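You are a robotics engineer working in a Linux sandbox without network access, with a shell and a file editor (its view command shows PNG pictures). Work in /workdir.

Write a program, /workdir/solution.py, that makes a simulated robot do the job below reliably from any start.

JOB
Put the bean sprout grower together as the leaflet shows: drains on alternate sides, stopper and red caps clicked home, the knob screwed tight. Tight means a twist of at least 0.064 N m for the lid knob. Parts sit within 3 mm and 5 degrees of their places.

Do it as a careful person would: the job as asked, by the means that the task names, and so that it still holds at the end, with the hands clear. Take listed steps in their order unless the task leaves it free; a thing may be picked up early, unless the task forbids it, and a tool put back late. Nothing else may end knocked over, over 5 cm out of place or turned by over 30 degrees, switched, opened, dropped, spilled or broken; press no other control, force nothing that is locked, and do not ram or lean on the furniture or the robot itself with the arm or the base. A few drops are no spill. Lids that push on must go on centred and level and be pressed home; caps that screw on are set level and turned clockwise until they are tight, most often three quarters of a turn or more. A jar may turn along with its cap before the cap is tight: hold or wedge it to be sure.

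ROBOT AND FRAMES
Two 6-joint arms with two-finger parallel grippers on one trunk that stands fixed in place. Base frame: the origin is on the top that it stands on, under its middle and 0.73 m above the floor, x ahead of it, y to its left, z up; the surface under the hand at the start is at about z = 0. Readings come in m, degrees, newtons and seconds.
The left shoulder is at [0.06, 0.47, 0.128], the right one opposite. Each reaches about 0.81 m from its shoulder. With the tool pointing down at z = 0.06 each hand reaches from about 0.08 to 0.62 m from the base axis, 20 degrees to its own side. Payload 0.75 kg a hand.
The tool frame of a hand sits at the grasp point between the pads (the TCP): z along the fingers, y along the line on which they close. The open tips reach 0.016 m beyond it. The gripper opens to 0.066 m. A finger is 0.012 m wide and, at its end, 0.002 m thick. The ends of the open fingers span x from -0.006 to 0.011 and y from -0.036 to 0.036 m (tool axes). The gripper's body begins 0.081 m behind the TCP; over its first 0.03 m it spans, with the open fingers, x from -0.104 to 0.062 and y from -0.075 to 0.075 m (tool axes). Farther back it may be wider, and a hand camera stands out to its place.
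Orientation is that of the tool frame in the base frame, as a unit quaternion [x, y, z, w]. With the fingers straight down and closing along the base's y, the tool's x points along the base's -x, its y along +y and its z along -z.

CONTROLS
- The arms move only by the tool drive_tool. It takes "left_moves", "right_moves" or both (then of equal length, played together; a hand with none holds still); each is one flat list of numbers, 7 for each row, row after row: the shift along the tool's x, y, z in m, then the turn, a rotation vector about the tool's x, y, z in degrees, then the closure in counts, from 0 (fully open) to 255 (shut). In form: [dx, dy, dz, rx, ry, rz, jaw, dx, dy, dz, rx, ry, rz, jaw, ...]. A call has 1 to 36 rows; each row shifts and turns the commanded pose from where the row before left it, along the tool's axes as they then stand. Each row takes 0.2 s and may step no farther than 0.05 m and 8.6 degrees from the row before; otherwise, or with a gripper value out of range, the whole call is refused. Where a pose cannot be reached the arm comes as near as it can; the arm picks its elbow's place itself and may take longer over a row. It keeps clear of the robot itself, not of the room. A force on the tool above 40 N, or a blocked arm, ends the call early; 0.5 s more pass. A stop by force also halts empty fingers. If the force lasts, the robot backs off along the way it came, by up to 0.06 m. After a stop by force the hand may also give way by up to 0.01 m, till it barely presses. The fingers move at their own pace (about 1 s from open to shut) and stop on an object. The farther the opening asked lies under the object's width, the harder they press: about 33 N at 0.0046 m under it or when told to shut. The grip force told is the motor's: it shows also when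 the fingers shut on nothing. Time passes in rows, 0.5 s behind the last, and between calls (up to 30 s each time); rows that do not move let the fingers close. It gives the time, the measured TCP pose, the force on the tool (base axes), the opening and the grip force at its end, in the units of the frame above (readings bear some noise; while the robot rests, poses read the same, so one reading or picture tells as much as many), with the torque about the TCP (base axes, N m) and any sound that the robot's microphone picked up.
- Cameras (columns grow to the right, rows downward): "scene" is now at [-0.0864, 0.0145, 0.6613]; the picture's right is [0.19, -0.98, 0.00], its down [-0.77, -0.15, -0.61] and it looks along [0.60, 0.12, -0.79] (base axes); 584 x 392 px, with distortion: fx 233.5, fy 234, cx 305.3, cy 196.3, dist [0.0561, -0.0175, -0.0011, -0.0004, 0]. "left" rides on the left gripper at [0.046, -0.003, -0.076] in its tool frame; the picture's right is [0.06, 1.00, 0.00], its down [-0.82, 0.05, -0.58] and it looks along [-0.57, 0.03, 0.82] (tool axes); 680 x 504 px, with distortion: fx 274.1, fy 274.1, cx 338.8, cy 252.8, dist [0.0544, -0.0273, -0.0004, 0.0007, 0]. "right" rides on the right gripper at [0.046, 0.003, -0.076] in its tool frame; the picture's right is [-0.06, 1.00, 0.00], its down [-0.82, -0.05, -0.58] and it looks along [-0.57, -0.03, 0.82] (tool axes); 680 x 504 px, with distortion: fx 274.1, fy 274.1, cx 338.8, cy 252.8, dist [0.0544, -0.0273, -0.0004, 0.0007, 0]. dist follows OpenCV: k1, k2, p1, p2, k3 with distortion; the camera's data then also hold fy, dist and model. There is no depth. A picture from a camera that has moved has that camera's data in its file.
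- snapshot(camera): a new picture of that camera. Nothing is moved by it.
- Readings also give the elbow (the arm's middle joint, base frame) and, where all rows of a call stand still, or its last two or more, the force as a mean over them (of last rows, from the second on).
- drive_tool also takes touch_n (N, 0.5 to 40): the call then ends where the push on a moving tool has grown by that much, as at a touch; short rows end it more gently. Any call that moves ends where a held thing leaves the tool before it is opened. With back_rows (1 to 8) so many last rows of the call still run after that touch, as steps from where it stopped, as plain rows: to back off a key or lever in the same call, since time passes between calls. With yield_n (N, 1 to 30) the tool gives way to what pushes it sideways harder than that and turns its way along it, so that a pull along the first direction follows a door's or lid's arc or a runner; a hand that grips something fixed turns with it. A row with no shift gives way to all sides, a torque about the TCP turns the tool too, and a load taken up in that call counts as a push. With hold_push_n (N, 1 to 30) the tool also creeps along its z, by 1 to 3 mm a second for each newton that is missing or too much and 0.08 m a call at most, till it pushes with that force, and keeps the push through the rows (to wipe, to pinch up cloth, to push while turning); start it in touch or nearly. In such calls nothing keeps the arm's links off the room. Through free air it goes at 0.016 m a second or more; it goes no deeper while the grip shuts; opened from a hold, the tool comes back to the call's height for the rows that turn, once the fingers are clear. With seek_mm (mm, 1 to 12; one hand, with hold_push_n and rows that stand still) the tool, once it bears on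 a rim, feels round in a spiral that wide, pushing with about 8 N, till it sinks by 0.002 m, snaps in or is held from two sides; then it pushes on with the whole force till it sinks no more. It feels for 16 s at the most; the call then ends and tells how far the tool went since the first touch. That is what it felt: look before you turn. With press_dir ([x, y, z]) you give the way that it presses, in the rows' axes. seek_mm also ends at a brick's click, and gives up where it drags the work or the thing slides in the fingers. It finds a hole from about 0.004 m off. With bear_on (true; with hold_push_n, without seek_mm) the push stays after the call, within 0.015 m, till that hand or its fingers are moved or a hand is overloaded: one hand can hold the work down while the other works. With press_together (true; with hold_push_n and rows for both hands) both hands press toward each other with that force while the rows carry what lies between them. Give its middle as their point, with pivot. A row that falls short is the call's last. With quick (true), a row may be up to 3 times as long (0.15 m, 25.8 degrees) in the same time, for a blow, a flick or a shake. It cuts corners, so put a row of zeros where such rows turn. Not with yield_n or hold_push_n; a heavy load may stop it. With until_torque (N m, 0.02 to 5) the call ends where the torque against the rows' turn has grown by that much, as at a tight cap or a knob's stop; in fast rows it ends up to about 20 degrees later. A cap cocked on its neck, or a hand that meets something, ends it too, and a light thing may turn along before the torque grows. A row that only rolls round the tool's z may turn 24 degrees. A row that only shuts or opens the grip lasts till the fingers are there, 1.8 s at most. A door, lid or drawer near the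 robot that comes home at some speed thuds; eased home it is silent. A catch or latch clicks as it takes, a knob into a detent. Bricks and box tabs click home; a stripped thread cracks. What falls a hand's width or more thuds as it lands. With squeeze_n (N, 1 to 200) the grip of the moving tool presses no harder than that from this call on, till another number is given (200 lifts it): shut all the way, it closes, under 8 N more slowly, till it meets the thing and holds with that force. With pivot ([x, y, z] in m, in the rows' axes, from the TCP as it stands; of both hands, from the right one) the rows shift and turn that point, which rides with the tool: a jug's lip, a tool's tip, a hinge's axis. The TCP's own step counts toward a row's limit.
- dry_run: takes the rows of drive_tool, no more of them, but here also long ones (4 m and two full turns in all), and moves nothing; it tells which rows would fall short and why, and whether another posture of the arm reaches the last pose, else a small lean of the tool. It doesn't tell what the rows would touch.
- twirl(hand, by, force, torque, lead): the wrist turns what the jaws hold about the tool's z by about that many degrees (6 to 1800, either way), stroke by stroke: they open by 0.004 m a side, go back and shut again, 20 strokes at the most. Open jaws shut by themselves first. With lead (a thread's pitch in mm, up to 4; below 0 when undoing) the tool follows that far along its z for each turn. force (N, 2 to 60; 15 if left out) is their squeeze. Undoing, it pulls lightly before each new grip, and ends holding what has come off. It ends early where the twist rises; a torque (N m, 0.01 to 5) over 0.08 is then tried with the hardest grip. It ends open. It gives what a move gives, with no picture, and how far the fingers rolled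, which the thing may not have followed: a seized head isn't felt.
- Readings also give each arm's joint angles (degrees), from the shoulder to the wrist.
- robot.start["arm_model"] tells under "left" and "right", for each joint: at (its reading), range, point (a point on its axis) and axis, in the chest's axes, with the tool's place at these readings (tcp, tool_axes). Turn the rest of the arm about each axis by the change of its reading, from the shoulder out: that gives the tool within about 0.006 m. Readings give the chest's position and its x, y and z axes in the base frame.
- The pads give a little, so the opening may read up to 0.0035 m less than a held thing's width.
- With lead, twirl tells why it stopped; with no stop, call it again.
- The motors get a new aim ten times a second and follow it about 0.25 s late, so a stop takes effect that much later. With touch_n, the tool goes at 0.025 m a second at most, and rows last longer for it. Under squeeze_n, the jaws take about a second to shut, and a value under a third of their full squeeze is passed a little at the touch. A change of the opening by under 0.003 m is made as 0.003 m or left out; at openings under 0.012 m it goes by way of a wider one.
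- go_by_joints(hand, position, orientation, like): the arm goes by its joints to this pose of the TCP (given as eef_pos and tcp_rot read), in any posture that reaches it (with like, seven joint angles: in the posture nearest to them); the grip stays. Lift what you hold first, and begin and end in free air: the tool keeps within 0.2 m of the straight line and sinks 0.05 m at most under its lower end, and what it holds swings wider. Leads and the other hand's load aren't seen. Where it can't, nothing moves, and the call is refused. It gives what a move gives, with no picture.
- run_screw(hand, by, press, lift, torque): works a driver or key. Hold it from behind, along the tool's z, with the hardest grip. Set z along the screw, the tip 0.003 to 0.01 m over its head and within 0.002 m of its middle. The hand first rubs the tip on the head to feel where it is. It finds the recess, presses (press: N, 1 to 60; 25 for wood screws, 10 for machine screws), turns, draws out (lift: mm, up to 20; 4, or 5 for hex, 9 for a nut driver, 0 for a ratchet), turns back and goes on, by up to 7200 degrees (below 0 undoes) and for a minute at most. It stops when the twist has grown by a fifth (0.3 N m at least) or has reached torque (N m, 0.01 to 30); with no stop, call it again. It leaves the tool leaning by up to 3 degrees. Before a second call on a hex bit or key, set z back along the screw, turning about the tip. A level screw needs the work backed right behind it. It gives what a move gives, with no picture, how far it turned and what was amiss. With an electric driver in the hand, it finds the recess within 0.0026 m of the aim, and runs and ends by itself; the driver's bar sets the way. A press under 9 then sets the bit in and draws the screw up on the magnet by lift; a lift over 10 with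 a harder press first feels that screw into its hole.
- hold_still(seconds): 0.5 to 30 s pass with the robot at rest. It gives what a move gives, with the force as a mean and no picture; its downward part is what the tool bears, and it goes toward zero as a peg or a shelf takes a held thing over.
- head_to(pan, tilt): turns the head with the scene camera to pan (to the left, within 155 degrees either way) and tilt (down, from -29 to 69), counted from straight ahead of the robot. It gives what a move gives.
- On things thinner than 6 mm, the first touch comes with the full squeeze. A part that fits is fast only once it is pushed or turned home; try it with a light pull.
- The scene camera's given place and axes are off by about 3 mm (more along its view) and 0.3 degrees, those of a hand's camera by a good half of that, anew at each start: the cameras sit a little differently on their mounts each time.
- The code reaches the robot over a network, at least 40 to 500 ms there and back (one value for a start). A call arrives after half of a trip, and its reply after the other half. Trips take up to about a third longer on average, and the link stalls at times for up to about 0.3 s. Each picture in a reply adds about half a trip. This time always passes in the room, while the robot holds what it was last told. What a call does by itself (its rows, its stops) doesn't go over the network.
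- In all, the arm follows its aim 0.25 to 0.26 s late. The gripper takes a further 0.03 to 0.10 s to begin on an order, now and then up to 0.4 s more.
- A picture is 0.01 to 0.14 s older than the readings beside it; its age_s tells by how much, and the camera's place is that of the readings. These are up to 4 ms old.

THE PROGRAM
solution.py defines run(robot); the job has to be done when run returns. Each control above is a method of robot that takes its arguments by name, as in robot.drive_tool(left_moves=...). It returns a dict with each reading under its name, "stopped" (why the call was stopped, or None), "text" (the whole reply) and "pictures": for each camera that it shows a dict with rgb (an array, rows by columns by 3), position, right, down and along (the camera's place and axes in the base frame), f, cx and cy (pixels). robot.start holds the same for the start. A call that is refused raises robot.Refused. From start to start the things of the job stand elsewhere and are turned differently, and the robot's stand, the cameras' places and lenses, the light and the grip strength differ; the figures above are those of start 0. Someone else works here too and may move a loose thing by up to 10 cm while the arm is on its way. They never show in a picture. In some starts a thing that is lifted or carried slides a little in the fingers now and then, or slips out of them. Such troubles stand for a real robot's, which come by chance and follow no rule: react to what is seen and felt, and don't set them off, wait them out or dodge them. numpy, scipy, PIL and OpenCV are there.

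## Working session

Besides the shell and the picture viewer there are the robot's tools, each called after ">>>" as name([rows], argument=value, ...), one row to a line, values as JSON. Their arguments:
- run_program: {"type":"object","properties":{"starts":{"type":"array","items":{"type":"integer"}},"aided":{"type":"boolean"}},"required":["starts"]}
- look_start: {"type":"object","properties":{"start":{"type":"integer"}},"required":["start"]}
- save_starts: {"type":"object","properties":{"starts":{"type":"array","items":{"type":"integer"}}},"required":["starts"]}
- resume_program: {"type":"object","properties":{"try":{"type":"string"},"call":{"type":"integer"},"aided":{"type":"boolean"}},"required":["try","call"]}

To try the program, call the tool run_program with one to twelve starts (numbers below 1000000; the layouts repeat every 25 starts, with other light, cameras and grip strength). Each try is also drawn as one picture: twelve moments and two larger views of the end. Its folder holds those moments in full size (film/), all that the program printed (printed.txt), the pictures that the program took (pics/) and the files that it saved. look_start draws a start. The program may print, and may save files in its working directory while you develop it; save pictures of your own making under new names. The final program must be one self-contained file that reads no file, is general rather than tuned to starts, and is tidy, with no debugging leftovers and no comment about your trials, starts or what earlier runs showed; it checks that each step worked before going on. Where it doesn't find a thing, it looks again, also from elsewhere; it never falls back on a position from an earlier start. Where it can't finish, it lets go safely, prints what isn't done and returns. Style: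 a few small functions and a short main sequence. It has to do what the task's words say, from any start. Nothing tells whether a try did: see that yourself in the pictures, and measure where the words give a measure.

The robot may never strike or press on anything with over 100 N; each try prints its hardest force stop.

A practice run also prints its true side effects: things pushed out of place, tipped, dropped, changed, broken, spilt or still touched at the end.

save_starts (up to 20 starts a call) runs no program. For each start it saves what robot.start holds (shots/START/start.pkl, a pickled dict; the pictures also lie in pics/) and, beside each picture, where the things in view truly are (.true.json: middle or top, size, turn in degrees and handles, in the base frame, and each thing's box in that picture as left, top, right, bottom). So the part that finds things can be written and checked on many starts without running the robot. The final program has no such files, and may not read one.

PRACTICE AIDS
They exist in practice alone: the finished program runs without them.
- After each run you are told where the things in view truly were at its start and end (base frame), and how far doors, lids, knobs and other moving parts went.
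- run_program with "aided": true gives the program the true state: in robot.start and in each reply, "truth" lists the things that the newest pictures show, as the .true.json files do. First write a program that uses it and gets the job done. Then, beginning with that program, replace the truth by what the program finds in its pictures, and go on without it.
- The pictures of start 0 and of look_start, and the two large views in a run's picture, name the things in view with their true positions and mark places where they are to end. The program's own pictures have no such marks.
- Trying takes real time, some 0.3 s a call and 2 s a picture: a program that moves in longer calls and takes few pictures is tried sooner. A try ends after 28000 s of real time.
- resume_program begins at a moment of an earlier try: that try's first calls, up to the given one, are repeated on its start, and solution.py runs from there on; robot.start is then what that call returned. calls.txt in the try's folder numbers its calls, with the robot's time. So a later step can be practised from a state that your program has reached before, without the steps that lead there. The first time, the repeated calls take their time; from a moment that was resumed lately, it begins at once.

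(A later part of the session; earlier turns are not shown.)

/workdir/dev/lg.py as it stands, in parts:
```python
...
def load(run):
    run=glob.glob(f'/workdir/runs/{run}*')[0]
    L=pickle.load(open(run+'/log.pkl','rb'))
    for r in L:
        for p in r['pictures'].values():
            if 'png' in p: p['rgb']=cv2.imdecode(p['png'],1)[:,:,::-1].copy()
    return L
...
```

```bash
cd /workdir; cat src/c_vision.py; ls runs | tail -20; cat /tmp/p.py; cat dev/tr.py dev/knob.py dev/mont.py dev/logger.py dev/m.py
```

```text
# ---------------------------------------------------------------- vision


TABLE_RGB = np.array([0.70, 0.55, 0.36], np.float32)
TINTS = {"white": lambda r, g, b: np.minimum(r, b),
         "cream": lambda r, g, b: np.minimum(r, b),
         "green": lambda r, g, b: 2.5 * np.maximum(g - np.maximum(0.9 * r, b), -0.03),
         "blue": lambda r, g, b: 2 * np.maximum(b - np.maximum(0.8 * r, 0.9 * g), -0.05),
         "red": lambda r, g, b: np.maximum(r - 1.3 * g, -0.03),
         "wood": lambda r, g, b: np.maximum(6 * (r - 1.1 * g - 0.26 * b) / (r + g + b + 0.2), -0.1),
         "black": lambda r, g, b: 2 * np.maximum(b - 0.8 * r - 0.25 * g, -0.19)}
HUES = {"white": lambda r, g, b: (b > 0.62 * r) & (r > 0.95 * g) & (r > 0.33),
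        "cream": lambda r, g, b: (b > 0.565 * r) & (b < 0.8 * r) & (r > g) & (r > 0.3),
        "green": lambda r, g, b: (g > 1.1 * r) & (g > 1.15 * b),
        "blue": lambda r, g, b: (b > 1.2 * r) & (b > 1.1 * g) & (b > 0.1),
        "red": lambda r, g, b: (r > 1.75 * g) & (r > 0.2),
        "wood": lambda r, g, b: (r > 1.36 * g) & (r < 1.7 * g) & (r > 0.25),
        "black": lambda r, g, b: (g < 0.27) & (b > (0.35 + 1.5 * g) * r) & (b < 1.35 * r) & (r > 0.9 * g)}


class Picture:
    """A picture whose colours are balanced on the table, and where it was taken from."""

    def __init__(self, shot, place, gains):
        self.shot, self.place = shot, place
        self.rgb = shot["rgb"].astype(np.float32) / 255 * gains
        self.smooth = cv2.GaussianBlur(self.rgb, (0, 0), 0.7)
        self.size = np.array(self.rgb.shape[1::-1])
        self.tints = {}

    def project(self, P):
        """The pixels of points given in the camera's frame."""
        shot = self.shot
        z = np.maximum(P[..., 2], 1)
        x, y = P[..., 0] / z, P[..., 1] / z
        k1, k2, p1, p2 = shot["dist"][:4]
        r = np.minimum(x * x + y * y, 2.6)
        d = 1 + k1 * r + k2 * r * r
        return np.stack([shot["f"] * (x * d + 2 * p1 * x * y + p2 * (r + 2 * x * x)) + shot["cx"],
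                         shot["fy"] * (y * d + p1 * (r + 2 * y * y) + 2 * p2 * x * y) + shot["cy"]], -1)

    def pixels(self, P):
        return self.project(carry(inv(self.place), P))

    def shows(self, uv, margin=4):
        return ((uv > margin) & (uv < self.size - 1 - margin)).all(-1)

    def tint(self, colour, closing=1):
        """An image that is high where a colour is well lit, with holes up to a size closed."""
        if (colour, closing) not in self.tints:
            image = TINTS[colour](*cv2.split(self.smooth))
            disc = cv2.getStructuringElement(cv2.MORPH_ELLIPSE, (closing, closing))
            self.tints[colour, closing] = cv2.morphologyEx(image, cv2.MORPH_CLOSE, disc)
        return self.tints[colour, closing]

    def has(self, colour, uv):
        """Whether the pixels are of a colour."""
        return HUES[colour](*np.moveaxis(sample(self.smooth, uv), -1, 0))


def sample(image, uv):
    flat = uv.reshape(-1, uv.shape[-2], 2).astype(np.float32)
    values = cv2.remap(image, flat, None, cv2.INTER_LINEAR, borderMode=cv2.BORDER_REPLICATE)
    return values.reshape(uv.shape[:-1] + image.shape[2:])


def camera_place(shot):
    """Where the robot reckons that a picture was taken from."""
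    T = pose(*np.multiply(shot["position"], 1000))
    T[:3, :3] = Rotation.from_matrix(np.c_[shot["right"], shot["down"], shot["along"]]).as_matrix()
    return T


def table_gains(shot):
    """The channel gains that give the table its usual colour."""
    picture = Picture(shot, camera_place(shot), 1)
    uv = picture.pixels(np.mgrid[80:500:6, -400:400:6, 0:1].reshape(3, -1).T)
    rgb = sample(picture.rgb, uv[picture.shows(uv)]) + 0.01
    wooden = (rgb[:, 0] > 1.25 * rgb[:, 2]) & (rgb[:, 0] > rgb[:, 1]) & (rgb[:, 0] < 1.7 * rgb[:, 1])
    return TABLE_RGB / np.median(rgb[wooden], axis=0)


def hidden(points, eye, solids):
    """Which points have one of the (shape, pose) solids between them and the eye."""
    length = norm(eye - points, axis=1)
    way = (eye - points) / length[:, None]
    hit = np.zeros(len(points), bool)
    for shape, T in solids:
        nearest, reach = ((T[:3, 3] - points) * way).sum(1), shape.reach
        near = (norm(np.cross(T[:3, 3] - points, way), axis=1) < reach) & (nearest > -reach) & ~hit
        if near.any():
            steps = np.maximum(nearest[near] - reach, 1.5)[:, None] + np.arange(0, 2 * reach, 2.5)
            steps = np.minimum(steps, length[near, None] - 10)
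            path = points[near, None] + way[near, None] * steps[..., None]
            hit[near] = shape.inside(carry(inv(T), path)).any(1)
    return hit


def seen_edges(picture, shape, T, solids):
    """A part's edge points in view, their pixels' normals toward its lit side and the outer ones."""
    eye, view = picture.place[:3, 3], inv(picture.place) @ T
    own_eye = carry(inv(T), eye)
    rows = shape.edges(own_eye)
    points, tangent, inward, rank = rows[:, :3], rows[:, 3:6], rows[:, 6:9], rows[:, 9]
    uv = picture.project(carry(view, points))
    along = picture.project(carry(view, points + 0.1 * tangent)) - uv
    normal = np.c_[along[:, 1], -along[:, 0]] / (norm(along, axis=1)[:, None] + 1e-9)
    normal *= np.sign(((picture.project(carry(view, points + 0.1 * inward)) - uv) * normal).sum(1))[:, None]
    keep = picture.shows(uv) & (carry(view, points)[:, 2] > 30)
    keep &= (rank == 2) | (shape.rim * scale_at(picture, T) > 3.5 - 1.2 * rank)
    keep[keep] = ~hidden(carry(T, (points - 0.3 * inward)[keep]), eye, [(shape, T)] + solids)
    if shape is STOPPER:
        beside = points - inward
        beyond = beside + 50 * (beside - own_eye) / norm(beside - own_eye, axis=1)[:, None]
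        keep &= ~hidden(beyond, own_eye, [(shape, np.eye(4))])
    return points[keep], normal[keep], rank[keep] == 2


def scale_at(picture, T):
    """Pixels per mm at a pose."""
    return picture.shot["f"] / max((inv(picture.place) @ T)[2, 3], 40)


def tint_for(picture, shape, T):
    closing = 2 * int(4.5 * scale_at(picture, T) + 0.5) + 1 if shape is MESH else 1
    return picture.tint(shape.colour, closing)


def shifted(points, steps):
    """The points under each of many poses, given as vectors."""
    turns = Rotation.from_rotvec(steps[:, 3:], degrees=True).as_matrix()
    return points @ turns.transpose(0, 2, 1) + steps[:, None, :3]


def contrast(image, uv, normal, width):
    """How clearly the image steps up across each point, from -1 to 1."""
    if width > 1.5:
        image = cv2.blur(image, (2 * int(width * 0.7) + 1,) * 2)
    step = sample(image, uv + width * normal) - sample(image, uv - width * normal)
    if image.ndim == 3:
        step = norm(step, axis=-1)
    return step / (abs(step) + 0.1)


def anneal(score, spread, reach):
    """The best of random steps within a spread, drawn ever closer; reach is their size in pixels."""
    random = np.random.default_rng(0)
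    best, size = np.zeros((1, 6)), 1.0
    while True:
        steps = best[random.integers(len(best), size=500)] + size * random.normal(size=(500, 6))
        steps = np.r_[best, steps]
        values = score(steps * spread, max(1.5, 0.6 * size * reach)) - 0.002 * (steps ** 2).sum(1)
        best = steps[np.argsort(-values)[:12]]
        size *= 0.6
        if size * reach < 0.6:
            return best[0] * spread


def align(picture, parts, frame, spread, solids):
    """The move, within a spread about a frame, that lays the parts' outlines on the picture's."""
    outlines, reach = [], 0
    for shape, T in parts:
        points, normal, outer = seen_edges(picture, shape, T, solids)
        if outer.sum() >= 10:
            points = carry(inv(frame) @ T, points)
            outlines.append((tint_for(picture, shape, T), points, normal))
            if shape is not MESH:
                outlines.append((picture.smooth, points, normal))
            lever = np.radians(max(spread[3:])) * norm(points, axis=1).mean()
            reach = max(reach, scale_at(picture, T) * max(*spread[:3], lever))
    if not outlines:
        return np.eye(4)
    view = inv(picture.place) @ frame

    def score(steps, width):
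        values = []
        for image, points, normal in outlines:
            use = slice(None, None, 1 + len(points) * len(outlines) // 150)
            uv = picture.project(carry(view, shifted(points[use], steps)))
            values.append(contrast(image, uv, normal[use], width))
        return np.hstack(values).mean(1)

    return frame @ pose(*anneal(score, spread, reach)) @ inv(frame)


def slopes_across(image, uv, normal, reach):
    """The image's slope along each normal, every half pixel within a reach."""
    line = uv[:, None] + np.arange(-reach - 1, reach + 1.01, 0.5)[:, None] * normal[:, None]
    along = np.c_[-normal[:, 1], normal[:, 0]][:, None]
    values = sum(sample(image, line + k * along) for k in (-1, 0, 1)) / 3
    return values[:, 2:] - values[:, :-2]


def find_steps(picture, shape, T, edges, reach, sharp=False):
    """How far along its normal each edge point finds its step in the picture, and how strong that is."""
    points, normal, _ = edges
    uv = picture.pixels(carry(T, points))
    if sharp and shape is not MESH:
        slope = norm(slopes_across(picture.smooth, uv, normal, reach), axis=2)
    else:
        slope = slopes_across(tint_for(picture, shape, T), uv, normal, reach)
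    d = np.arange(-reach, reach + 0.01, 0.5)
    a, b, c = slope[:, :-2], slope[:, 1:-1], slope[:, 2:]
    peaks = b * (b >= a) * (b > c) * np.exp(-0.5 * (d / reach) ** 2)
    i, k = np.arange(len(uv)), peaks.argmax(1)
    bend = np.minimum(a - 2 * b + c, -1e-6)
    return d[k] + 0.25 * np.clip((a - c) / bend, -2, 2)[i, k], peaks[i, k]


class Fit:
    """A part's pose as a picture shows it.

    share is the part of its edges in view that agree, count their number, and score how well
    edges and colour together bear it out."""

    def __init__(self, T, cov, share=0.0, count=0, score=0.0):
        self.T, self.cov, self.share, self.count, self.score = T, cov, share, count, score


def refine(picture, shape, T, prior, spread, solids):
    """Fits a part's edges to a fraction of a pixel, starting at T and keeping near the prior."""
    pull = np.diag(np.r_[spread, 0.2] ** -2.0)
    for k, reach in enumerate((max(3, 1.5 * scale_at(picture, T)), 2, 2, 1.5, 1.5)):
        if k in (0, 2):
            edges = points, normal, outer = seen_edges(picture, shape, T, solids)
        if outer.sum() < 10:
            return Fit(prior, np.diag(spread ** 2))
        offset, strength = find_steps(picture, shape, T, edges, reach, sharp=k > 1)
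        uv = picture.project(carry(inv(picture.place) @ T, shifted(points, 0.01 * np.eye(7, 6, -1))))
        slopes = np.c_[((uv[1:] - uv[0]) * normal).sum(2).T * 100, np.ones(len(points))]
        trust = np.clip(strength / 0.04, 0, 1) ** 2 / 0.6 ** 2
        away, step = np.r_[vector(inv(prior) @ T), 0], np.zeros(7)
        for _ in range(5):
            weighted = slopes.T * trust / (1 + ((offset - slopes @ step) / (0.4 * reach)) ** 2) ** 2
            step = np.linalg.solve(weighted @ slopes + pull, weighted @ offset - pull @ away)
        T = T @ pose(*step[:6])
    crisp = (abs(offset) < 0.8) & (strength > 0.04)
    offset, strength = find_steps(picture, shape, T, edges, 1.5)
    agree = (abs(offset) < 1.2) & (strength > 0.012) | crisp & (shape is not MESH)
    uv, normal = picture.pixels(carry(T, points[outer])), normal[outer]
    score = (agree.mean() * contrast(tint_for(picture, shape, T), uv, normal, 1.5).mean()
             * picture.has(shape.colour, uv + normal * max(2, 2 * scale_at(picture, T))).mean())
    return Fit(T, inv(weighted @ slopes + pull)[:6, :6], agree.mean(), agree.sum(), score)


def locate(picture, shape, prior, spread, solids=()):
    """Finds a part near a prior pose; spread is the doubt about it along and about its axes."""
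    spread, solids = np.array(spread, float), list(solids)
    T = align(picture, [(shape, prior)], prior, spread, solids) @ prior
    return refine(picture, shape, T, prior, spread, solids)


def blobs(picture, shape, count=6):
    """The likeliest places on the table for a part of this size and colour."""
    step, half = (2 if shape.round else 4), shape.half
    grid = np.moveaxis(np.mgrid[-20:600:step, -600:600:step, 0:1][..., 0], 0, -1) + [0, 0, shape.waist]
    uv = picture.pixels(grid)
    top_view = (picture.has(shape.colour, uv) & picture.shows(uv)).astype(np.float32)
    x, y = np.mgrid[-28:29, -28:29] * step
    yaws, scores = np.radians(np.arange(0, 90, 90 if shape.round else 10)), []
    for c, s in zip(np.cos(yaws), np.sin(yaws)):
        out = (np.hypot(x, y) if shape.round else np.maximum(abs(c * x + s * y), abs(c * y - s * x))) - half
        inner, outer = (out > -25) & (out < 0), (out > 6) & (out < 18)
        scores.append(cv2.filter2D(top_view, -1, inner / inner.sum() - outer / outer.sum()))
    best = np.max(scores, axis=0)
    for _ in range(count):
        i, j = np.unravel_index(best.argmax(), best.shape)
        if best[i, j] > 0.2:
            yield pose(*grid[i, j, :2], rz=np.degrees(yaws[np.argmax([score[i, j] for score in scores])]))
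        best[norm(grid - grid[i, j], axis=2) < 1.3 * half + 4] = 0


def search(picture, shape, solids):
    """All parts of a kind that the picture shows standing on the table, the clearest first."""
    spread = (4, 4, 0.7, 0.3, 0.3, 0.1) if shape.round else (8, 8, 2, 0.3, 0.3, 6)
    turns = (0, 90, 180, 270) if shape is MESH else (0,)
    fits = [max((locate(picture, shape, T @ pose(rz=turn), spread, solids) for turn in turns),
                key=lambda fit: fit.score) for T in blobs(picture, shape)]
    clear = [fit for fit in fits if fit.score > 0.22 and fit.count > (30 if shape.round else 60)]
    return sorted(clear, key=lambda fit: -fit.score)


def pipe_turn(picture, shape, T, solids):
    """The quarter turn that brings a tray's x axis onto its drain pipe, if one spot stands out."""
    grey = np.log(picture.smooth.sum(2) + 0.15)
    detail = abs(grey - cv2.GaussianBlur(grey, (0, 0), max(1.5, 2 * scale_at(picture, T))))
    marks = {}
    for turn in (0, 90, 180, 270):
        pipe = T @ pose(rz=turn) @ pose(PIPE_X)
        top = carry(pipe, np.mgrid[-4:5, -4:5, 21:25:3].reshape(3, -1).T)
        room = carry(pipe, np.mgrid[-7:8:7, -7:8:7, 21:22].reshape(3, -1).T)
        if not hidden(room, picture.place[:3, 3], [(shape, T)] + solids).any():
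            marks[turn] = sample(detail, picture.pixels(top)).mean()
    note("  pipe marks", {k: int(v * 1000) for k, v in marks.items()})
    ranked = sorted(marks, key=marks.get, reverse=True)
    if len(ranked) > 2 and marks[ranked[0]] > max(0.035, 1.6 * marks[ranked[1]]):
        return ranked[0]
    return None
033_start343
034_start336
034_start341
034_start343
035_start312
036_start343
037_start312
038_start343
039_start344
039_start345
039_start346
039_start347
039_start348
039_start349
039_start350
039_start351
039_start352
039_start353
039_start354
039_start355
import sys,pickle,glob,numpy as np
sys.path.insert(0,'/workdir'); 
import os; os.chdir('/tmp')
from solution import *
L=pickle.load(open(glob.glob(f'/workdir/runs/{sys.argv[1]}_start{sys.argv[2]}')[0]+'/log.pkl','rb'))
side=sys.argv[3]
for n in range(int(sys.argv[4]),int(sys.argv[5])):
    r=L[n]
    if side+'_eef_pos' not in r: continue
    print(n,r['call'],np.array(r[side+'_eef_pos'])*1e3,r[side+'_joint angles'],r[side+'_contact_force'],r[side+'_grip_width'])
    k=side+'_moves'
    if n+1<len(L) and k in L[n+1]['kw'] and len(sys.argv)>6:
        T=forward(side,L[n+1]['state']['arms'][side][1]) if 0 else tool_reading(r,side)
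        for row in np.reshape(L[n+1]['kw'][k],(-1,7)):
            T=T@pose(*row[:3]*1e3,*row[3:6]); print('      ',T[:3,3],'tilt %.0f'%tilt_of(T@DOWN),backward(side,T))
import sys,pickle,glob,numpy as np
# tr.py RUN START name a z : truth of things near the stack by call
L=pickle.load(open(glob.glob(f'/workdir/runs/{sys.argv[1]}_start{sys.argv[2]}')[0]+'/log.pkl','rb'))
name=sys.argv[3]; a,z=int(sys.argv[4]),int(sys.argv[5]); last=None
for r in L[a:z]:
    t=[(*(np.array(t['centre'])*1e3).round().astype(int).tolist(),round(t['yaw']),round(t['tilt'])) for t in r.get('truth',[]) if name in t['name']]
    if t!=last and 'truth' in r: print(r['n'],r['call'],r.get('time_s'),t)
    last=t if 'truth' in r else last
import sys,pickle,glob,numpy as np
np.set_printoptions(precision=1,suppress=True,linewidth=200)
for d in sorted(sum((glob.glob(f'/workdir/runs/{a}') for a in sys.argv[2:]),[])):
    L=pickle.load(open(d+'/log.pkl','rb'))
    idx=[i for i,r in enumerate(L) if 'until_torque' in r.get('kw',{})]
    if not idx: continue
    side='left' if 'left_moves' in L[idx[0]]['kw'] else 'right'
    print(d.split('/')[-1],side)
    rng=range(idx[0]-10,min(idx[-1]+4,len(L))) if sys.argv[1]=='v' else idx
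    for i in rng:
        r=L[i]
        if side+'_eef_pos' not in r: continue
        tt=lambda n:[(*(np.array(t['centre'])*1e3).round().astype(int).tolist(),round(t['yaw']),round(t['tilt'])) for t in r.get('truth',[]) if n in t['name']]
        print('  ',r['n'],'T' if i in idx else ' ',np.array(r[side+'_eef_pos'])*1e3,np.array(r[side+'_joint angles']),np.array(r[side+'_contact_force']),'tz %.2f'%r[side+'_ft_torque'][2],'w %.1f'%(r[side+'_grip_width']*1e3),'lid',*tt('grower lid'),'knob',*tt('knob'),(r['stopped'] or '')[:12])
import sys,glob,cv2,numpy as np
# mont.py RUN START from to [cam] [cols] [scale]
d=f'/workdir/runs/{sys.argv[1]}_start{sys.argv[2]}'; a,b=int(sys.argv[3]),int(sys.argv[4]); cam=sys.argv[5] if len(sys.argv)>5 else ''
cols=int(sys.argv[6]) if len(sys.argv)>6 else 4; sc=float(sys.argv[7]) if len(sys.argv)>7 else 0.5
T={int(l.split()[0]):l.split()[1] for l in open(d+'/calls.txt') if l.split()[0].isdigit()}
ims=[]
for f in sorted(glob.glob(d+'/pics/*.png')):
    n,c=f.split('/')[-1][:-4].split('_'); n=int(n)
    if a<=n<=b and cam.strip('-') in c:
        im=cv2.resize(cv2.imread(f),(int(680*sc),int(504*sc)),interpolation=cv2.INTER_AREA); cv2.putText(im,f'{n} {c} {T.get(n)}',(4,14),0,0.5,(0,255,255),1); ims.append(im)
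while len(ims)%cols: ims.append(ims[0]*0)
cv2.imwrite('/workdir/pics/a.png',np.vstack([np.hstack(ims[i:i+cols]) for i in range(0,len(ims),cols)])); print(len(ims))
# ---- dev logging
import pickle, time, traceback
np.set_printoptions(precision=2,suppress=True,linewidth=170)
LOG=[]; TRUTH=[]
NOTES=open('notes.txt','w')
def note(*a): print(*a,file=NOTES,flush=True)
NAMES={'drip basin':BASIN,'sprouting tray':GREEN,'watering tray':BLUE,'seed mesh':MESH,'grower lid':LID,'siphon cap':CAP,'lid knob':KNOB,'basin stopper':STOPPER}
class Spy:
    def __init__(s,robot): s._r=robot; s.start=robot.start; s.Refused=robot.Refused; s.n=0; s.bench=None; s._keep('start',{},robot.start)
    def _keep(s,name,kw,r):
        e={k:v for k,v in r.items() if k not in('pictures',)}; e['call']=name; e['kw']=kw; e['n']=s.n; e['tag']=name
        e['pictures']={c:{k:v for k,v in p.items() if k!='rgb'}|{'png':cv2.imencode('.png',p['rgb'][:,:,::-1])[1]} for c,p in r.get('pictures',{}).items()}
        b=getattr(s,'bench',None)
        if b: e['state']=dict(parts=[(p.shape.name,p.T) for p in b.parts],errors={c.name:c.errors for c in(b.head,b.left.camera,b.right.camera)},arms={a.side:(a.joints,a.command,a.band.copy(),a.width) for a in b.arms},zs=[(p.z,p.drain_known,p.home) for p in b.parts],stack=[b.parts.index(p) for p in b.stack if p in b.parts],hands={a.side:(a.opening,a.load and (a.load.shape.name,a.grip,b.parts.index(a.load) if a.load in b.parts else None)) for a in b.arms})
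        LOG.append(e)
        if 'truth' in r: TRUTH[:]=r['truth']
        extra=[l for l in r['text'].split('\n') if not l.startswith(('left_','right_','chest','head','time_s','truth','stops so far')) and 'joints allow' not in l and l.strip()]
        if name not in('start','snapshot') and (r['stopped'] or extra): note('   #',s.n,name,r['stopped'],[x[:300] for x in extra])
    def __getattr__(s,name):
        def call(**kw):
            s.n+=1; r=getattr(s._r,name)(**kw); s._keep(name,kw,r); return r
        return call
def true_near(name,T):
    c=[t for t in TRUTH if NAMES.get(t['name']) is name]
    if not c: return None
    t=min(c,key=lambda t:norm(np.array(t['centre'])*1e3-carry(T,np.array([0,0,name.height/2]))))
    return '<%d %d %d yaw %d tilt %d>'%(*(np.array(t['centre'])*1e3).round(),t['yaw'],t['tilt'])
def dev(main):
    def run(robot):
        spy=Spy(robot)
        try: main(spy)
        except Trouble as t: print('GAVE UP',t); note(traceback.format_exc())
        except Exception: print(traceback.format_exc()[-600:]); note(traceback.format_exc())
        pickle.dump(LOG,open('log.pkl','wb'))
    return run
def restore(robot,run,i):
    import glob
    L=pickle.load(open(glob.glob(f'/workdir/runs/{run}*')[0]+'/log.pkl','rb'))
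    def dec(r):
        for p in r['pictures'].values(): p['rgb']=cv2.imdecode(p['png'],1)[:,:,::-1].copy()
        return r
    now=robot.start; robot.start=dec(L[0]); b=Bench(robot); robot.start=now; LOG[:]=[{k:v for k,v in L[0].items()}]+L[1:i+1]; robot.n=i
    for p in L[0]['pictures'].values(): del p['rgb']
    by={s.name:s for s in KIT}
    first=next(r for r in L[1:] if 'scene' in r['pictures'] and r['call']=='snapshot'); b.overviews.append(b.head.picture(dec(first)['pictures']['scene'])); del first['pictures']['scene']['rgb']
    b.parts=[Part(by[n],T) for n,T in next(r['state']['parts'] for r in L if len(r.get('state',{}).get('parts',[]))>=14)]; b.map_clutter()
    st=L[min(i+1,len(L)-1)]['state']; b.parts=[Part(by[n],T) for n,T in st['parts']]; b.stack=[b.parts[k] for k in st['stack']]
    for p,z,(_,T) in zip(b.parts,st['zs'],st['parts']): p.z,p.drain_known,p.home=z; p.T=T
    for c in(b.head,b.left.camera,b.right.camera): c.errors=st['errors'][c.name]
    st=L[i]['state']
    for a in b.arms:
        a.joints,a.command,a.band,a.width=st['arms'][a.side]; a.opening,load=st['hands'][a.side]; a.load=load and (b.parts[load[2]] if len(load)>2 else min(b.loose(by[load[0]]),key=lambda p:norm((p.T-a.tool@load[1])[:3,3]))); a.grip=load and load[1]
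        if a.side+'_eef_pos' in now: a.read(now)
    robot.bench=b; return b
def auto(robot,*runs):
    import glob
    for d in sum((glob.glob(f'/workdir/runs/{r}*') for r in runs),[]):
        t=robot.start['time_s']
        n=[int(l.split()[0]) for l in open(d+'/calls.txt') if l.split()[0].isdigit() and abs(float(l.split()[1])-t)<0.06 and 'drive' in l]
        if n:
            L=pickle.load(open(d+'/log.pkl','rb'))
            if all(norm(np.subtract(L[n[0]][k],robot.start[k]))<0.003 for k in('left_eef_pos','right_eef_pos')): del L; return restore(robot,d.split('/')[-1],n[0])
    raise Exception('no match %s'%t)
run=dev(run)
```

```bash
cd /workdir/dev; python3 tr.py 039 353 sprouting 225 256; grep -n "=====" ../runs/039_start353/notes.txt; awk '/===== mesh 2[23]/{f=1} f{print; n++} n>30{exit}' ../runs/039_start353/notes.txt; python3 /tmp/p.py 039 353 right 240 251 1;  python3 /tmp/p.py 039 353 left 240 251 1
```

```text
225 drive_tool 399.5 [(207, -30, 71, -92, 0), (201, -34, 158, -93, 2), (207, -30, 109, 88, 0)]
227 drive_tool 400.8 [(207, -30, 71, -92, 0), (204, -28, 157, -92, 1), (207, -30, 109, 88, 0)]
228 drive_tool 401.9 [(207, -30, 71, -92, 0), (207, -31, 159, -92, 1), (207, -30, 109, 88, 0)]
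229 drive_tool 402.9 [(207, -30, 71, -92, 0), (207, -28, 160, -92, 0), (207, -30, 109, 88, 0)]
230 drive_tool 403.9 [(207, -30, 71, -92, 0), (207, -30, 160, -92, 1), (207, -30, 109, 88, 0)]
231 drive_tool 404.9 [(207, -30, 71, -92, 0), (207, -29, 160, -92, 1), (207, -30, 109, 88, 0)]
233 drive_tool 407.2 [(207, -30, 71, -92, 0), (207, -29, 147, -92, 0), (207, -30, 109, 88, 0)]
235 drive_tool 408.5 [(207, -30, 71, -92, 0), (207, -30, 147, -92, 0), (207, -30, 109, 88, 0)]
239 drive_tool 416.2 [(151, 99, 62, -167, 90), (132, 178, 62, -166, 90), (142, 140, 62, 14, 90)]
31:===== stopper 33
55:===== green tray 64
86:===== mesh 91
109:===== cap 112
127:===== green tray 130
156:===== mesh 155
179:===== cap 176
203:===== green tray 209
235:===== mesh 238
===== mesh 238
plan 22.07681425065666 right [  71.7  -244.45    0.     -0.     -0.    -90.07] grip 180.0 10.000000000000012 place 0.0
  travel left 14 cost 0.0 0.0
  travel right 9 cost 0.0 0.0
  find mesh [ 1.21  2.22  0.76  0.26  0.09 -0.27] share 0.91 count 105 score 0.66
  over grip 0.4508970086790818
  at grip [ 0.29 -0.18 -0.41 -0.16 -0.14 -0.14]
  closed 4.7
  travel right 6 cost 0.0 0.0
  look left 6.5
  travel left 9 cost 0.0 0.0
  find green tray [-1.4   0.82  2.26 -0.63  0.52  0.5 ] share 0.16 count 26 score -0.00
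  stack search [104.06 -34.88   2.05  -0.5   -0.25   0.65] 0.2556818181818182 45
  travel left 9 cost 0.0 0.0
  travel right 2 cost 0.0 0.0
  look left 6.4
  travel left 12 cost 0.0 0.0
  find green tray [-0.14  0.96 -0.53 -0.03 -0.11  1.26] share 0.03 count 5 score 0.00
  stack search [-93.5   30.4    0.5    0.17   0.69   0.88] 0.3375796178343949 53
  travel left 13 cost 0.0 0.0
  travel right 2 cost 0.0 0.0
  look left 7.2
  travel left 12 cost 0.0 0.0
  find green tray [-0.74 -0.67 -0.02  0.13 -0.16  0.97] share 0.06 count 9 score -0.00
  stack search [-52.07 -34.61   0.    -0.5   -2.21  15.66] 0.27411167512690354 54
  TROUBLE the stack is not seen well 257
  travel left 12 cost 0.0 0.0
  travel right 7 cost 0.0 0.0
  travel right 9 cost 0.0 0.0
  look right 1.1
  travel right 8 cost 0.0 0.0
240 drive_tool [  63.2 -235.6   95.7] [87.4, -11.4, 0.0, 129.4, 2.2, 70.6, -1.6] [0.3, -0.3, 1.7] 0.0658
242 drive_tool [  62.6 -238.9   49.6] [87.8, -6.5, 0.0, 134.8, 2.1, 60.3, -1.4] [0.1, 0.1, 3.6] 0.0239
       [  65.18 -239.41   46.76] tilt 9 [ 87.2   -6.31 135.2    2.03  59.65  -1.31]
       [  65.51 -239.21   42.14] tilt 9 [ 87.09  -5.6  135.54   2.08  58.61  -1.3 ]
       [  65.85 -239.02   37.52] tilt 9 [ 86.99  -4.87 135.87   2.14  57.58  -1.29]
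       [  66.19 -238.83   32.91] tilt 9 [ 86.89  -4.13 136.19   2.19  56.53  -1.28]
       [  66.19 -238.83   32.91] tilt 9 [ 86.89  -4.13 136.19   2.19  56.53  -1.28]
243 drive_tool [  65.1 -239.9   32.6] [87.2, -4.4, 0.0, 136.5, 2.1, 56.1, -1.3] [-0.2, -1.0, 2.2] 0.0239
       [  65.14 -238.27   30.75] tilt 8 [ 87.21  -4.06 136.6    2.13  55.52  -1.23]
       [  63.28 -238.68   26.82] tilt 8 [ 87.62  -3.35 136.82   2.21  54.85  -1.64]
       [  63.16 -237.77   23.52] tilt 9 [ 87.62  -2.63 136.83   2.29  54.18  -1.63]
       [  63.16 -237.77   23.52] tilt 9 [ 87.62  -2.63 136.83   2.29  54.18  -1.63]
244 drive_tool [  64.2 -237.9   22.3] [87.2, -2.2, 0.0, 136.8, 2.5, 54.0, -1.9] [0.4, -1.1, 4.8] 0.0239
       [  64.2 -237.9   22.3] tilt 9 [ 87.2   -2.37 136.86   2.53  54.03  -1.76]
245 drive_tool [  63.6 -237.7   22.1] [87.4, -2.2, 0.0, 136.8, 2.5, 54.0, -1.8] [1.1, -0.1, 6.2] 0.0047
       [  63.3  -235.38   40.6 ] tilt 7 [ 87.41  -5.87 136.04   2.5   56.67  -1.63]
       [  63.01 -235.62   50.66] tilt 7 [ 87.43  -7.35 135.21   2.52  58.98  -1.65]
       [  62.73 -235.86   60.72] tilt 7 [ 87.44  -8.74 134.31   2.53  61.28  -1.66]
       [  62.73 -235.86   60.72] tilt 7 [ 87.44  -8.74 134.31   2.53  61.28  -1.66]
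246 drive_tool [  62.7 -240.3   53.7] [87.5, -7.6, 0.0, 134.9, 2.5, 60.9, -1.5] [1.1, 1.4, -5.3] 0.0047
       [  82.29 -222.5    91.61] tilt 6 [ 82.92 -10.83 129.36   2.62  66.6   -5.36]
       [ 101.1  -203.21  128.29] tilt 4 [ 79.2  -11.76 122.46   2.91  71.75  -8.83]
       [ 120.14 -183.16  156.  ] tilt 4 [ 75.99  -9.73 114.84   3.26  76.4  -11.78]
       [ 139.15 -163.04  191.91] tilt 4 [ 73.29  -8.4  106.46   3.61  80.76 -14.25]
       [ 158.13 -143.05  227.75] tilt 5 [ 71.03  -6.13  97.25   3.88  85.   -16.29]
       [ 158.13 -143.05  227.75] tilt 5 [ 71.03  -6.13  97.25   3.88  85.   -16.29]
247 drive_tool [ 160.4 -143.2  231.3] [70.5, -6.2, 0.0, 96.7, 4.2, 85.2, -16.9] [-2.9, -5.8, -3.7] 0.0047
248 drive_tool [ 160.5 -142.9  231.6] [70.5, -6.2, 0.0, 96.6, 4.2, 85.3, -16.9] [-1.9, -4.6, -2.0] 0.0047
250 drive_tool [ 160.6 -142.4  232. ] [70.5, -6.1, 0.0, 96.5, 4.2, 85.3, -16.9] [-1.4, -3.3, -1.4] 0.0047
       [ 158.54 -146.43  240.27] tilt 7 [ 70.9   -7.98  96.95   3.67  85.21 -16.51]
       [ 158.54 -146.43  240.27] tilt 7 [ 70.9   -7.98  96.95   3.67  85.21 -16.51]
240 drive_tool [269.  346.1 296.5] [28.2, -21.9, 0.0, 98.9, 3.0, 101.1, -12.1] [3.8, -2.9, 2.7] 0.014
242 drive_tool [268.9 346.2 296.4] [28.2, -21.9, 0.0, 98.9, 3.0, 101.1, -12.1] [3.4, -2.8, 2.5] 0.014
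243 drive_tool [268.4 346.5 296.6] [28.2, -21.9, 0.0, 99.0, 3.0, 101.1, -12.1] [2.4, -2.8, 2.1] 0.014
244 drive_tool [268.3 346.5 296.5] [28.2, -21.9, 0.0, 99.0, 3.0, 101.1, -12.1] [2.8, -2.0, 2.4] 0.014
245 drive_tool [268.3 346.6 296.5] [28.2, -22.0, 0.0, 99.0, 3.0, 101.1, -12.1] [4.8, -2.9, 4.3] 0.014
246 drive_tool [268.2 346.7 296.4] [28.2, -22.0, 0.0, 99.1, 3.0, 101.1, -12.1] [3.5, -1.8, 3.6] 0.014
247 drive_tool [268.1 346.7 296.3] [28.2, -22.0, 0.0, 99.1, 3.0, 101.1, -12.1] [4.0, -2.3, 3.8] 0.014
       [280.71 305.54 294.22] tilt 10 [-29.17 -15.69  94.56 -10.56 100.4    8.79]
       [281.35 269.57 292.35] tilt 17 [-30.59 -11.32  91.88 -17.7   99.96   5.22]
       [282.16 233.71 290.44] tilt 25 [-31.96  -6.68  89.15 -24.83  99.3    1.76]
       [283.15 197.94 288.46] tilt 32 [-33.34  -1.76  86.28 -31.94  98.51  -1.63]
       [284.3  162.25 286.4 ] tilt 39 [-34.78   3.43  83.17 -39.03  97.68  -4.98]
       [285.6  126.62 284.23] tilt 46 [-36.3    8.91  79.7  -46.14  96.86  -8.39]
       [287.    91.04 281.96] tilt 54 [-37.93  14.69  75.73 -53.27  96.1  -11.96]
       [288.5   55.51 279.59] tilt 61 [-39.66  20.8   71.11 -60.45  95.38 -15.83]
       [288.5   55.51 279.59] tilt 61 [-39.66  20.8   71.11 -60.45  95.38 -15.83]
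248 drive_tool [286.6  57.3 277. ] [39.8, 20.4, 0.0, 71.8, 59.7, 95.2, 15.6] [-6.3, 6.6, -2.4] 0.066
250 drive_tool [269.1 345.3 295.1] [28.4, -21.7, 0.0, 99.0, 2.9, 100.9, -11.9] [4.6, -3.1, 3.6] 0.066
```

```bash
cd /workdir/dev; python3 mont.py 039 353 236 256 - 3 0.7; sed -n 236,256p ../runs/039_start353/calls.txt
```

```text
3
236 410.2 s drive_tool
237 410.3 s snapshot
238 412.5 s drive_tool
239 416.2 s drive_tool
240 418.7 s drive_tool
241 418.8 s snapshot
242 420.4 s drive_tool
243 422.0 s drive_tool
244 423.4 s drive_tool
245 424.6 s drive_tool
246 426.0 s drive_tool
247 427.8 s drive_tool
248 430.7 s drive_tool
249 430.8 s snapshot
250 437.1 s drive_tool
251 438.2 s drive_tool
252 442.7 s drive_tool
253 442.8 s snapshot
254 449.8 s drive_tool
255 450.9 s drive_tool
256 455.2 s drive_tool
```

```bash
cd /workdir/dev; sed -n 203,238p ../runs/039_start353/notes.txt; python3 /tmp/p.py 039 353 left 232 241 1;  python3 /tmp/p.py 039 353 right 235 240 1; python3 mont.py 039 353 228 242 - 3 0.7
```

```text
===== green tray 209
plan 27.549614241767593 left [159.35 296.64   0.     0.     0.   -82.02] grip -1.4033418597069752e-14 0.0 place 180.0
  travel right 10 cost 0.0 0.0
  look left 1.0
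  travel left 13 cost 0.0 0.0
  find green tray [ 0.69  0.45  1.65 -0.31  0.1   0.06] share 0.97 count 159 score 0.77
  pipe marks {0: 81, 90: 7, 180: 10, 270: 6}
plan 25.696166358380164 left [159.88 296.03   1.65  -0.18   0.3  -81.96] grip -1.4033418597069752e-14 0.0 place 180.0
  travel left 15 cost 0.0 0.0
  find green tray [ 1.21  0.1   2.06  0.15 -0.11 -0.06] share 0.99 count 143 score 0.79
  over grip 2.4204148216000476
  at grip [ 0.94 -0.9  -0.21  0.07 -0.11  0.07]
  closed 2.1
  travel left 8 cost 0.0 0.0
  find green tray [ 0.32  1.16  0.22  0.54  0.08 -0.36] share 0.87 count 60 score 0.50
  look right 1.8
  travel right 7 cost 0.0 0.0
  find green tray [ 0.75  0.11 -0.09  0.12  0.06 -0.14] share 0.81 count 132 score 0.07
  travel left 10 cost 0.0 0.0
  find green tray [ 0.89 -1.9  -0.21 -0.48 -0.18 -0.21] share 0.83 count 148 score 0.24
    aim [ 6.59 -6.11 -0.02 -0.4  -1.21 -0.66] gap 6.3
    aim [-0.8  -2.95 -0.01  0.12  0.06  0.16] gap 4.9
    aim [ 2.33  0.78 -0.    0.94 -0.48  0.31] gap 7.0
    aim [-1.05  0.5   0.    0.78  0.35  0.17] gap 7.9
    aim [ 1.59  0.91  0.    0.98 -0.26  0.32] gap 8.3
  find green tray [-0.09 -0.47 -0.27 -0.36  0.01 -0.13] share 0.83 count 151 score 0.17
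  landing [0.03 0.24 0.   0.37 0.1  0.2 ] <207 -29 160 yaw -92 tilt 1>
  find green tray [-1.26  0.09 -1.08  0.36 -0.61 -0.13] share 0.81 count 121 score 0.15
  sunk [-1.52 -0.05 -0.97  0.47  0.4  -0.03] [-0.24 -0.13  0.08  0.11  1.01  0.1 ] <207 -29 147 yaw -92 tilt 0>
  find green tray [-1.23  0.09 -0.9   0.38  0.41  0.02] share 0.79 count 123 score 0.15
  sits [-1.23  0.09 -0.9   0.38  0.41  0.02] <207 -30 147 yaw -92 tilt 0>
  travel right 7 cost 0.0 0.0
===== mesh 238
plan 22.07681425065666 right [  71.7  -244.45    0.     -0.     -0.    -90.07] grip 180.0 10.000000000000012 place 0.0
  travel left 14 cost 0.0 0.0
  travel right 9 cost 0.0 0.0
233 drive_tool [142.1 -26.8 163.1] [79.7, 30.6, 0.0, 58.2, 2.2, 91.4, -6.9] [-2.3, 12.3, 12.9] 0.0021
235 drive_tool [141.6 -27.3 151.5] [79.8, 31.9, 0.0, 58.2, 2.1, 91.4, -6.8] [-1.1, 1.5, 6.9] 0.014
       [141.82 -28.83 168.69] tilt 2 [-79.83  31.81  54.9   -2.17  94.2    6.83]
       [142.   -29.71 170.04] tilt 3 [-79.83  33.31  52.11  -2.17  96.75   6.84]
       [142.05 -30.02 182.54] tilt 3 [-79.84  33.79  48.88  -2.17  99.5    6.84]
       [142.13 -30.33 195.05] tilt 3 [-79.84  34.5   45.22  -2.17 102.45   6.87]
       [142.13 -30.33 195.05] tilt 3 [-79.84  34.5   45.22  -2.17 102.45   6.87]
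236 drive_tool [142.4 -28.7 188.4] [79.8, 34.1, 0.0, 47.4, 2.1, 101.1, -6.8] [-2.6, 14.2, -5.1] 0.014
238 drive_tool [142.3 -28.4 188.6] [79.8, 34.1, 0.0, 47.3, 2.2, 101.3, -6.8] [-2.5, 12.4, -4.2] 0.014
       [168.2   -2.58 210.08] tilt 2 [-76.26  26.67  55.51  -2.07  98.03   7.2 ]
       [195.61  23.99 223.05] tilt 2 [-72.18  22.1   60.33  -2.13  97.49   7.94]
       [221.99  53.99 236.1 ] tilt 2 [-67.8   18.43  63.46  -2.09  98.79   9.01]
       [249.47  80.38 249.22] tilt 2 [-63.14  15.6   65.14  -2.04  99.64  10.37]
       [276.99 106.7  262.43] tilt 2 [-58.22  13.59  65.49  -2.   100.99  11.99]
       [305.37 131.86 278.74] tilt 2 [-53.12  12.46  63.92  -1.96 102.8   13.82]
       [334.22 159.34 292.12] tilt 2 [-47.89  12.24  61.58  -1.45 105.03  15.79]
       [334.22 159.34 292.12] tilt 2 [-47.89  12.24  61.58  -1.45 105.03  15.79]
       [321.26 194.16 290.92] tilt 3 [-45.55   3.97  73.01  -1.95 101.02  12.79]
       [307.8  231.59 292.6 ] tilt 3 [-42.72  -3.45  81.67  -2.04  99.4   10.93]
       [294.52 268.97 294.32] tilt 3 [-39.26 -10.33  88.78  -2.1   98.77   9.72]
       [278.45 308.44 295.92] tilt 3 [-34.93 -16.76  94.62  -2.15 100.01   9.39]
       [265.45 345.47 297.74] tilt 3 [-29.42 -22.73  99.33  -2.21 100.85  10.86]
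       [265.45 345.47 297.74] tilt 3 [-29.42 -22.73  99.33  -2.21 100.85  10.86]
239 drive_tool [269.4 345.7 296.7] [28.2, -21.8, 0.0, 98.8, 3.0, 101.0, -11.9] [4.5, -3.0, 3.7] 0.014
240 drive_tool [269.  346.1 296.5] [28.2, -21.9, 0.0, 98.9, 3.0, 101.1, -12.1] [3.8, -2.9, 2.7] 0.014
235 drive_tool [ 280.8 -106.6  255.1] [46.3, 6.9, 0.0, 80.6, 27.4, 86.4, -35.4] [-2.3, -3.2, -0.6] 0.0658
236 drive_tool [ 280.8 -106.5  255.1] [46.3, 7.0, 0.0, 80.6, 27.4, 86.4, -35.4] [-3.0, -2.9, -1.0] 0.0658
238 drive_tool [ 263.9 -344.7  292.4] [29.4, -23.1, 0.0, 100.7, 2.6, 99.8, -14.5] [3.8, 2.0, 2.3] 0.0658
239 drive_tool [ 263.  -345.3  292.3] [29.4, -23.1, 0.0, 100.8, 2.6, 100.0, -14.5] [3.4, 2.3, 1.4] 0.0658
       [ 236.96 -329.93  270.56] tilt 3 [ 36.1  -26.29 107.35   2.57  96.57 -13.4 ]
       [ 211.65 -316.42  245.4 ] tilt 3 [ 43.01 -27.78 113.23   2.54  93.58 -12.15]
       [ 186.04 -302.82  220.33] tilt 3 [ 50.5  -28.28 118.38   2.61  90.34 -10.33]
       [ 161.09 -288.38  191.21] tilt 4 [ 58.34 -26.52 122.74   2.67  86.74  -8.17]
       [ 135.27 -275.54  166.28] tilt 5 [ 66.25 -24.63 126.21   2.73  82.76  -5.96]
       [ 109.67 -262.84  141.35] tilt 6 [ 73.96 -21.44 128.7    2.78  78.45  -3.96]
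       [  84.18 -250.16  116.43] tilt 8 [ 81.27 -17.01 130.12   2.83  73.98  -2.38]
       [  58.81 -237.49   91.5 ] tilt 9 [ 88.03 -11.52 130.38   2.8   69.59  -1.3 ]
       [  58.81 -237.49   91.5 ] tilt 9 [ 88.03 -11.52 130.38   2.8   69.59  -1.3 ]Traceback (most recent call last):
  File "/workdir/dev/mont.py", line 12, in <module>
    cv2.imwrite('/workdir/pics/a.png',np.vstack([np.hstack(ims[i:i+cols]) for i in range(0,len(ims),cols)])); print(len(ims))
                                      ~~~~~~~~~^^^^^^^^^^^^^^^^^^^^^^^^^^^^^^^^^^^^^^^^^^^^^^^^^^^^^^^^^^^^
    return _nx.concatenate(arrs, 0, dtype=dtype, casting=casting)
           ~~~~~~~~~~~~~~~^^^^^^^^^^^^^^^^^^^^^^^^^^^^^^^^^^^^^^^
ValueError: need at least one array to concatenate
```

View /workdir/pics/a.png

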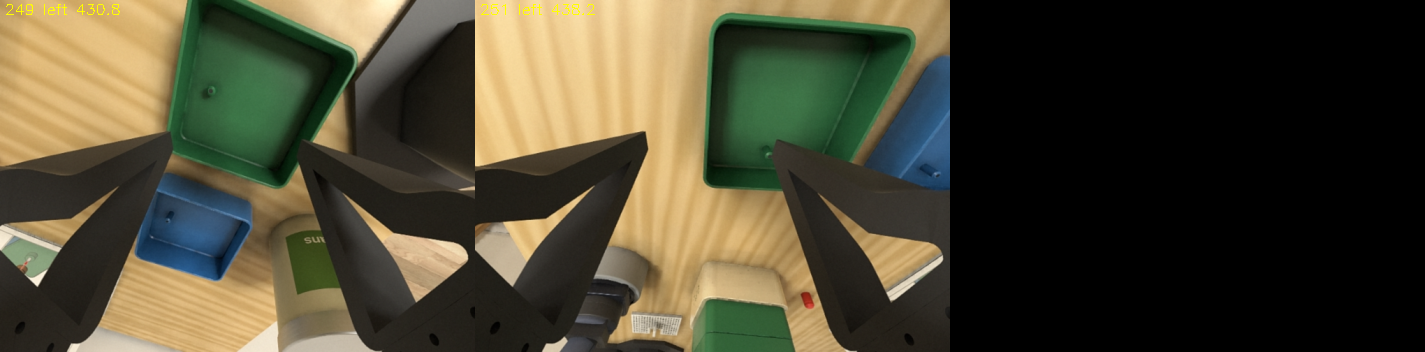

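```bash
cd /workdir/dev; cat > lm.py <<'E'
import sys,pickle,glob,cv2,numpy as np
# lm.py RUN START from to [cam] [cols] [scale] : montage from log.pkl by call number
L=pickle.load(open(glob.glob(f'/workdir/runs/{sys.argv[1]}_start{sys.argv[2]}')[0]+'/log.pkl','rb'))
a,b=int(sys.argv[3]),int(sys.argv[4]); cam=sys.argv[5].strip('-') if len(sys.argv)>5 else ''
cols=int(sys.argv[6]) if len(sys.argv)>6 else 4; sc=float(sys.argv[7]) if len(sys.argv)>7 else 0.5
ims=[]
for r in L[a:b+1]:
    for c,p in r['pictures'].items():
        if cam in c:
            im=cv2.resize(cv2.imdecode(p['png'],1),(int(680*sc),int(504*sc)),interpolation=cv2.INTER_AREA); cv2.putText(im,f"{r['n']} {c} {r['call']}",(4,14),0,0.5,(0,255,255),1); ims.append(im)
print(len(ims))
while len(ims)%cols: ims.append(ims[0]*0)
cv2.imwrite('/workdir/pics/a.png',np.vstack([np.hstack(ims[i:i+cols]) for i in range(0,len(ims),cols)]))
E
python3 lm.py 039 353 232 241 - 3 0.7; python3 - <<'E'
import pickle,numpy as np
L=pickle.load(open('/workdir/runs/039_start353/log.pkl','rb'))
for n in range(233,242):
    r=L[n]; print(n,r['call'],list(r['pictures']),r.get('time_s'),[(t['name'][:6],*(np.array(t['centre'])*1e3).round().astype(int).tolist(),round(t['tilt'])) for t in r.get('truth',[]) if abs(t['centre'][1]-0.05)<0.15 and t['centre'][0]<0.3])
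print(L[239]['text'][:1500])
print(L[236]['state']['errors'])
E
```

```text
4
233 drive_tool [] 407.2 [('drip b', 207, -30, 28, 0), ('sprout', 207, -30, 71, 0), ('seed m', 207, -30, 69, 0), ('sprout', 207, -29, 147, 0), ('sprout', 207, -30, 109, 0), ('seed m', 207, -30, 107, 0), ('basin ', 207, -30, 20, 0), ('siphon', 206, -66, 69, 0), ('siphon', 208, 6, 107, 0)]
234 snapshot ['right'] None [('drip b', 207, -30, 28, 0), ('sprout', 207, -30, 71, 0), ('seed m', 207, -30, 69, 0), ('sprout', 207, -29, 147, 0), ('sprout', 207, -30, 109, 0), ('seed m', 207, -30, 107, 0), ('basin ', 207, -30, 20, 0), ('siphon', 206, -66, 69, 0), ('siphon', 208, 6, 107, 0)]
235 drive_tool [] 408.5 [('drip b', 207, -30, 28, 0), ('sprout', 207, -30, 71, 0), ('seed m', 207, -30, 69, 0), ('sprout', 207, -30, 147, 0), ('sprout', 207, -30, 109, 0), ('seed m', 207, -30, 107, 0), ('basin ', 207, -30, 20, 0), ('siphon', 206, -66, 69, 0), ('siphon', 209, 6, 107, 0)]
236 drive_tool [] 410.2 [('drip b', 207, -30, 28, 0), ('sprout', 207, -30, 71, 0), ('seed m', 207, -30, 69, 0), ('sprout', 207, -30, 147, 0), ('sprout', 207, -30, 109, 0), ('seed m', 207, -30, 107, 0), ('basin ', 207, -30, 20, 0), ('siphon', 206, -66, 69, 0), ('siphon', 209, 6, 107, 0)]
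237 snapshot ['right'] None [('drip b', 207, -30, 28, 0), ('sprout', 207, -30, 71, 0), ('seed m', 207, -30, 69, 0), ('sprout', 207, -30, 147, 0), ('sprout', 207, -30, 109, 0), ('seed m', 207, -30, 107, 0), ('basin ', 207, -30, 20, 0), ('siphon', 206, -66, 69, 0), ('siphon', 209, 6, 107, 0)]
238 drive_tool [] 412.5 [('drip b', 207, -30, 28, 0), ('sprout', 207, -30, 71, 0), ('seed m', 207, -30, 69, 0), ('sprout', 207, -30, 147, 0), ('sprout', 207, -30, 109, 0), ('seed m', 207, -30, 107, 0), ('basin ', 207, -30, 20, 0), ('siphon', 206, -66, 69, 0), ('siphon', 209, 6, 107, 0)]
239 drive_tool [] 416.2 [('drip b', 207, -30, 28, 0), ('sprout', 151, 99, 62, 90), ('seed m', 150, 107, 60, 99), ('sprout', 132, 178, 62, 90), ('sprout', 142, 140, 62, 90), ('seed m', 140, 145, 60, 97), ('basin ', 207, -30, 20, 0), ('siphon', 117, 89, 62, 90), ('siphon', 177, 147, 62, 90)]
240 drive_tool [] 418.7 [('drip b', 207, -30, 28, 0), ('sprout', 151, 99, 62, 90), ('seed m', 150, 107, 60, 99), ('sprout', 132, 178, 62, 90), ('sprout', 142, 140, 62, 90), ('seed m', 140, 145, 60, 97), ('basin ', 207, -30, 20, 0), ('siphon', 117, 89, 62, 90), ('siphon', 177, 147, 62, 90)]
241 snapshot ['right'] None [('drip b', 207, -30, 28, 0), ('sprout', 151, 99, 62, 90), ('seed m', 150, 107, 60, 99), ('sprout', 132, 178, 62, 90), ('sprout', 142, 140, 62, 90), ('seed m', 140, 145, 60, 97), ('basin ', 207, -30, 20, 0), ('siphon', 117, 89, 62, 90), ('siphon', 177, 147, 62, 90)]
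time_s: 416.2
left_eef_pos: [0.2694, 0.3457, 0.2967]
left_tcp_rot: [0.348, 0.937, -0.029, 0.015]
left_contact_force: [4.5, -3.0, 3.7]
left_ft_torque: [-0.11, -0.2, 0.03]
left_grip_width: 0.014
left_finger_force: 0.0
left_joint angles: [28.2, -21.8, 0.0, 98.8, 3.0, 101.0, -11.9]
left_elbow: [0.01, 0.4971, 0.429]
right_eef_pos: [0.263, -0.3453, 0.2923]
right_tcp_rot: [-0.377, 0.926, 0.024, 0.018]
right_contact_force: [3.4, 2.3, 1.4]
right_ft_torque: [0.14, -0.1, 0.02]
right_grip_width: 0.0658
right_finger_force: 0.1
right_joint angles: [29.4, -23.1, 0.0, 100.8, 2.6, 100.0, -14.5]
right_elbow: [0.005, -0.5009, 0.4269]
left joints allow a turn about the tool's z of: [160.0, -180.0]
chest position: [0.0001, -0.0, 0.128]
chest axes: [[1.0, 0.0, 0.0], [0.0, 1.0, 0.0], [0.0, 0.0, 1.0]]
head pan, tilt: [0.0, 58.1]
{'scene': array([ 3.60856783e-01,  1.57443504e+00, -6.86758114e+00, -3.11386187e-01,
       -3.88154621e-03,  3.65672742e-01]), 'left': array([-0.39711009,  0.71054743, -0.5504764 ,  2.56511504,  1.06176203,
        4.56373019, -0.60091261, -0.17743528,  1.23753187,  0.85679409,
        1.07957261,  0.53032043,  0.01990355, -0.12064922,  0.02028268]), 'right': array([ 1.11203027e+00, -2.04860063e-01,  6.39027874e-01, -2.61774725e+00,
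        9.03998880e-01,  3.35354638e-01,  7.24081248e+00,  9.87056380e-01,
        4.60182448e+00,  9.42528113e-01, -6.06513610e-02, -5.08324910e-01,
        2.24865556e-02, -3.22361212e-02,  1.49107977e-03])}
```

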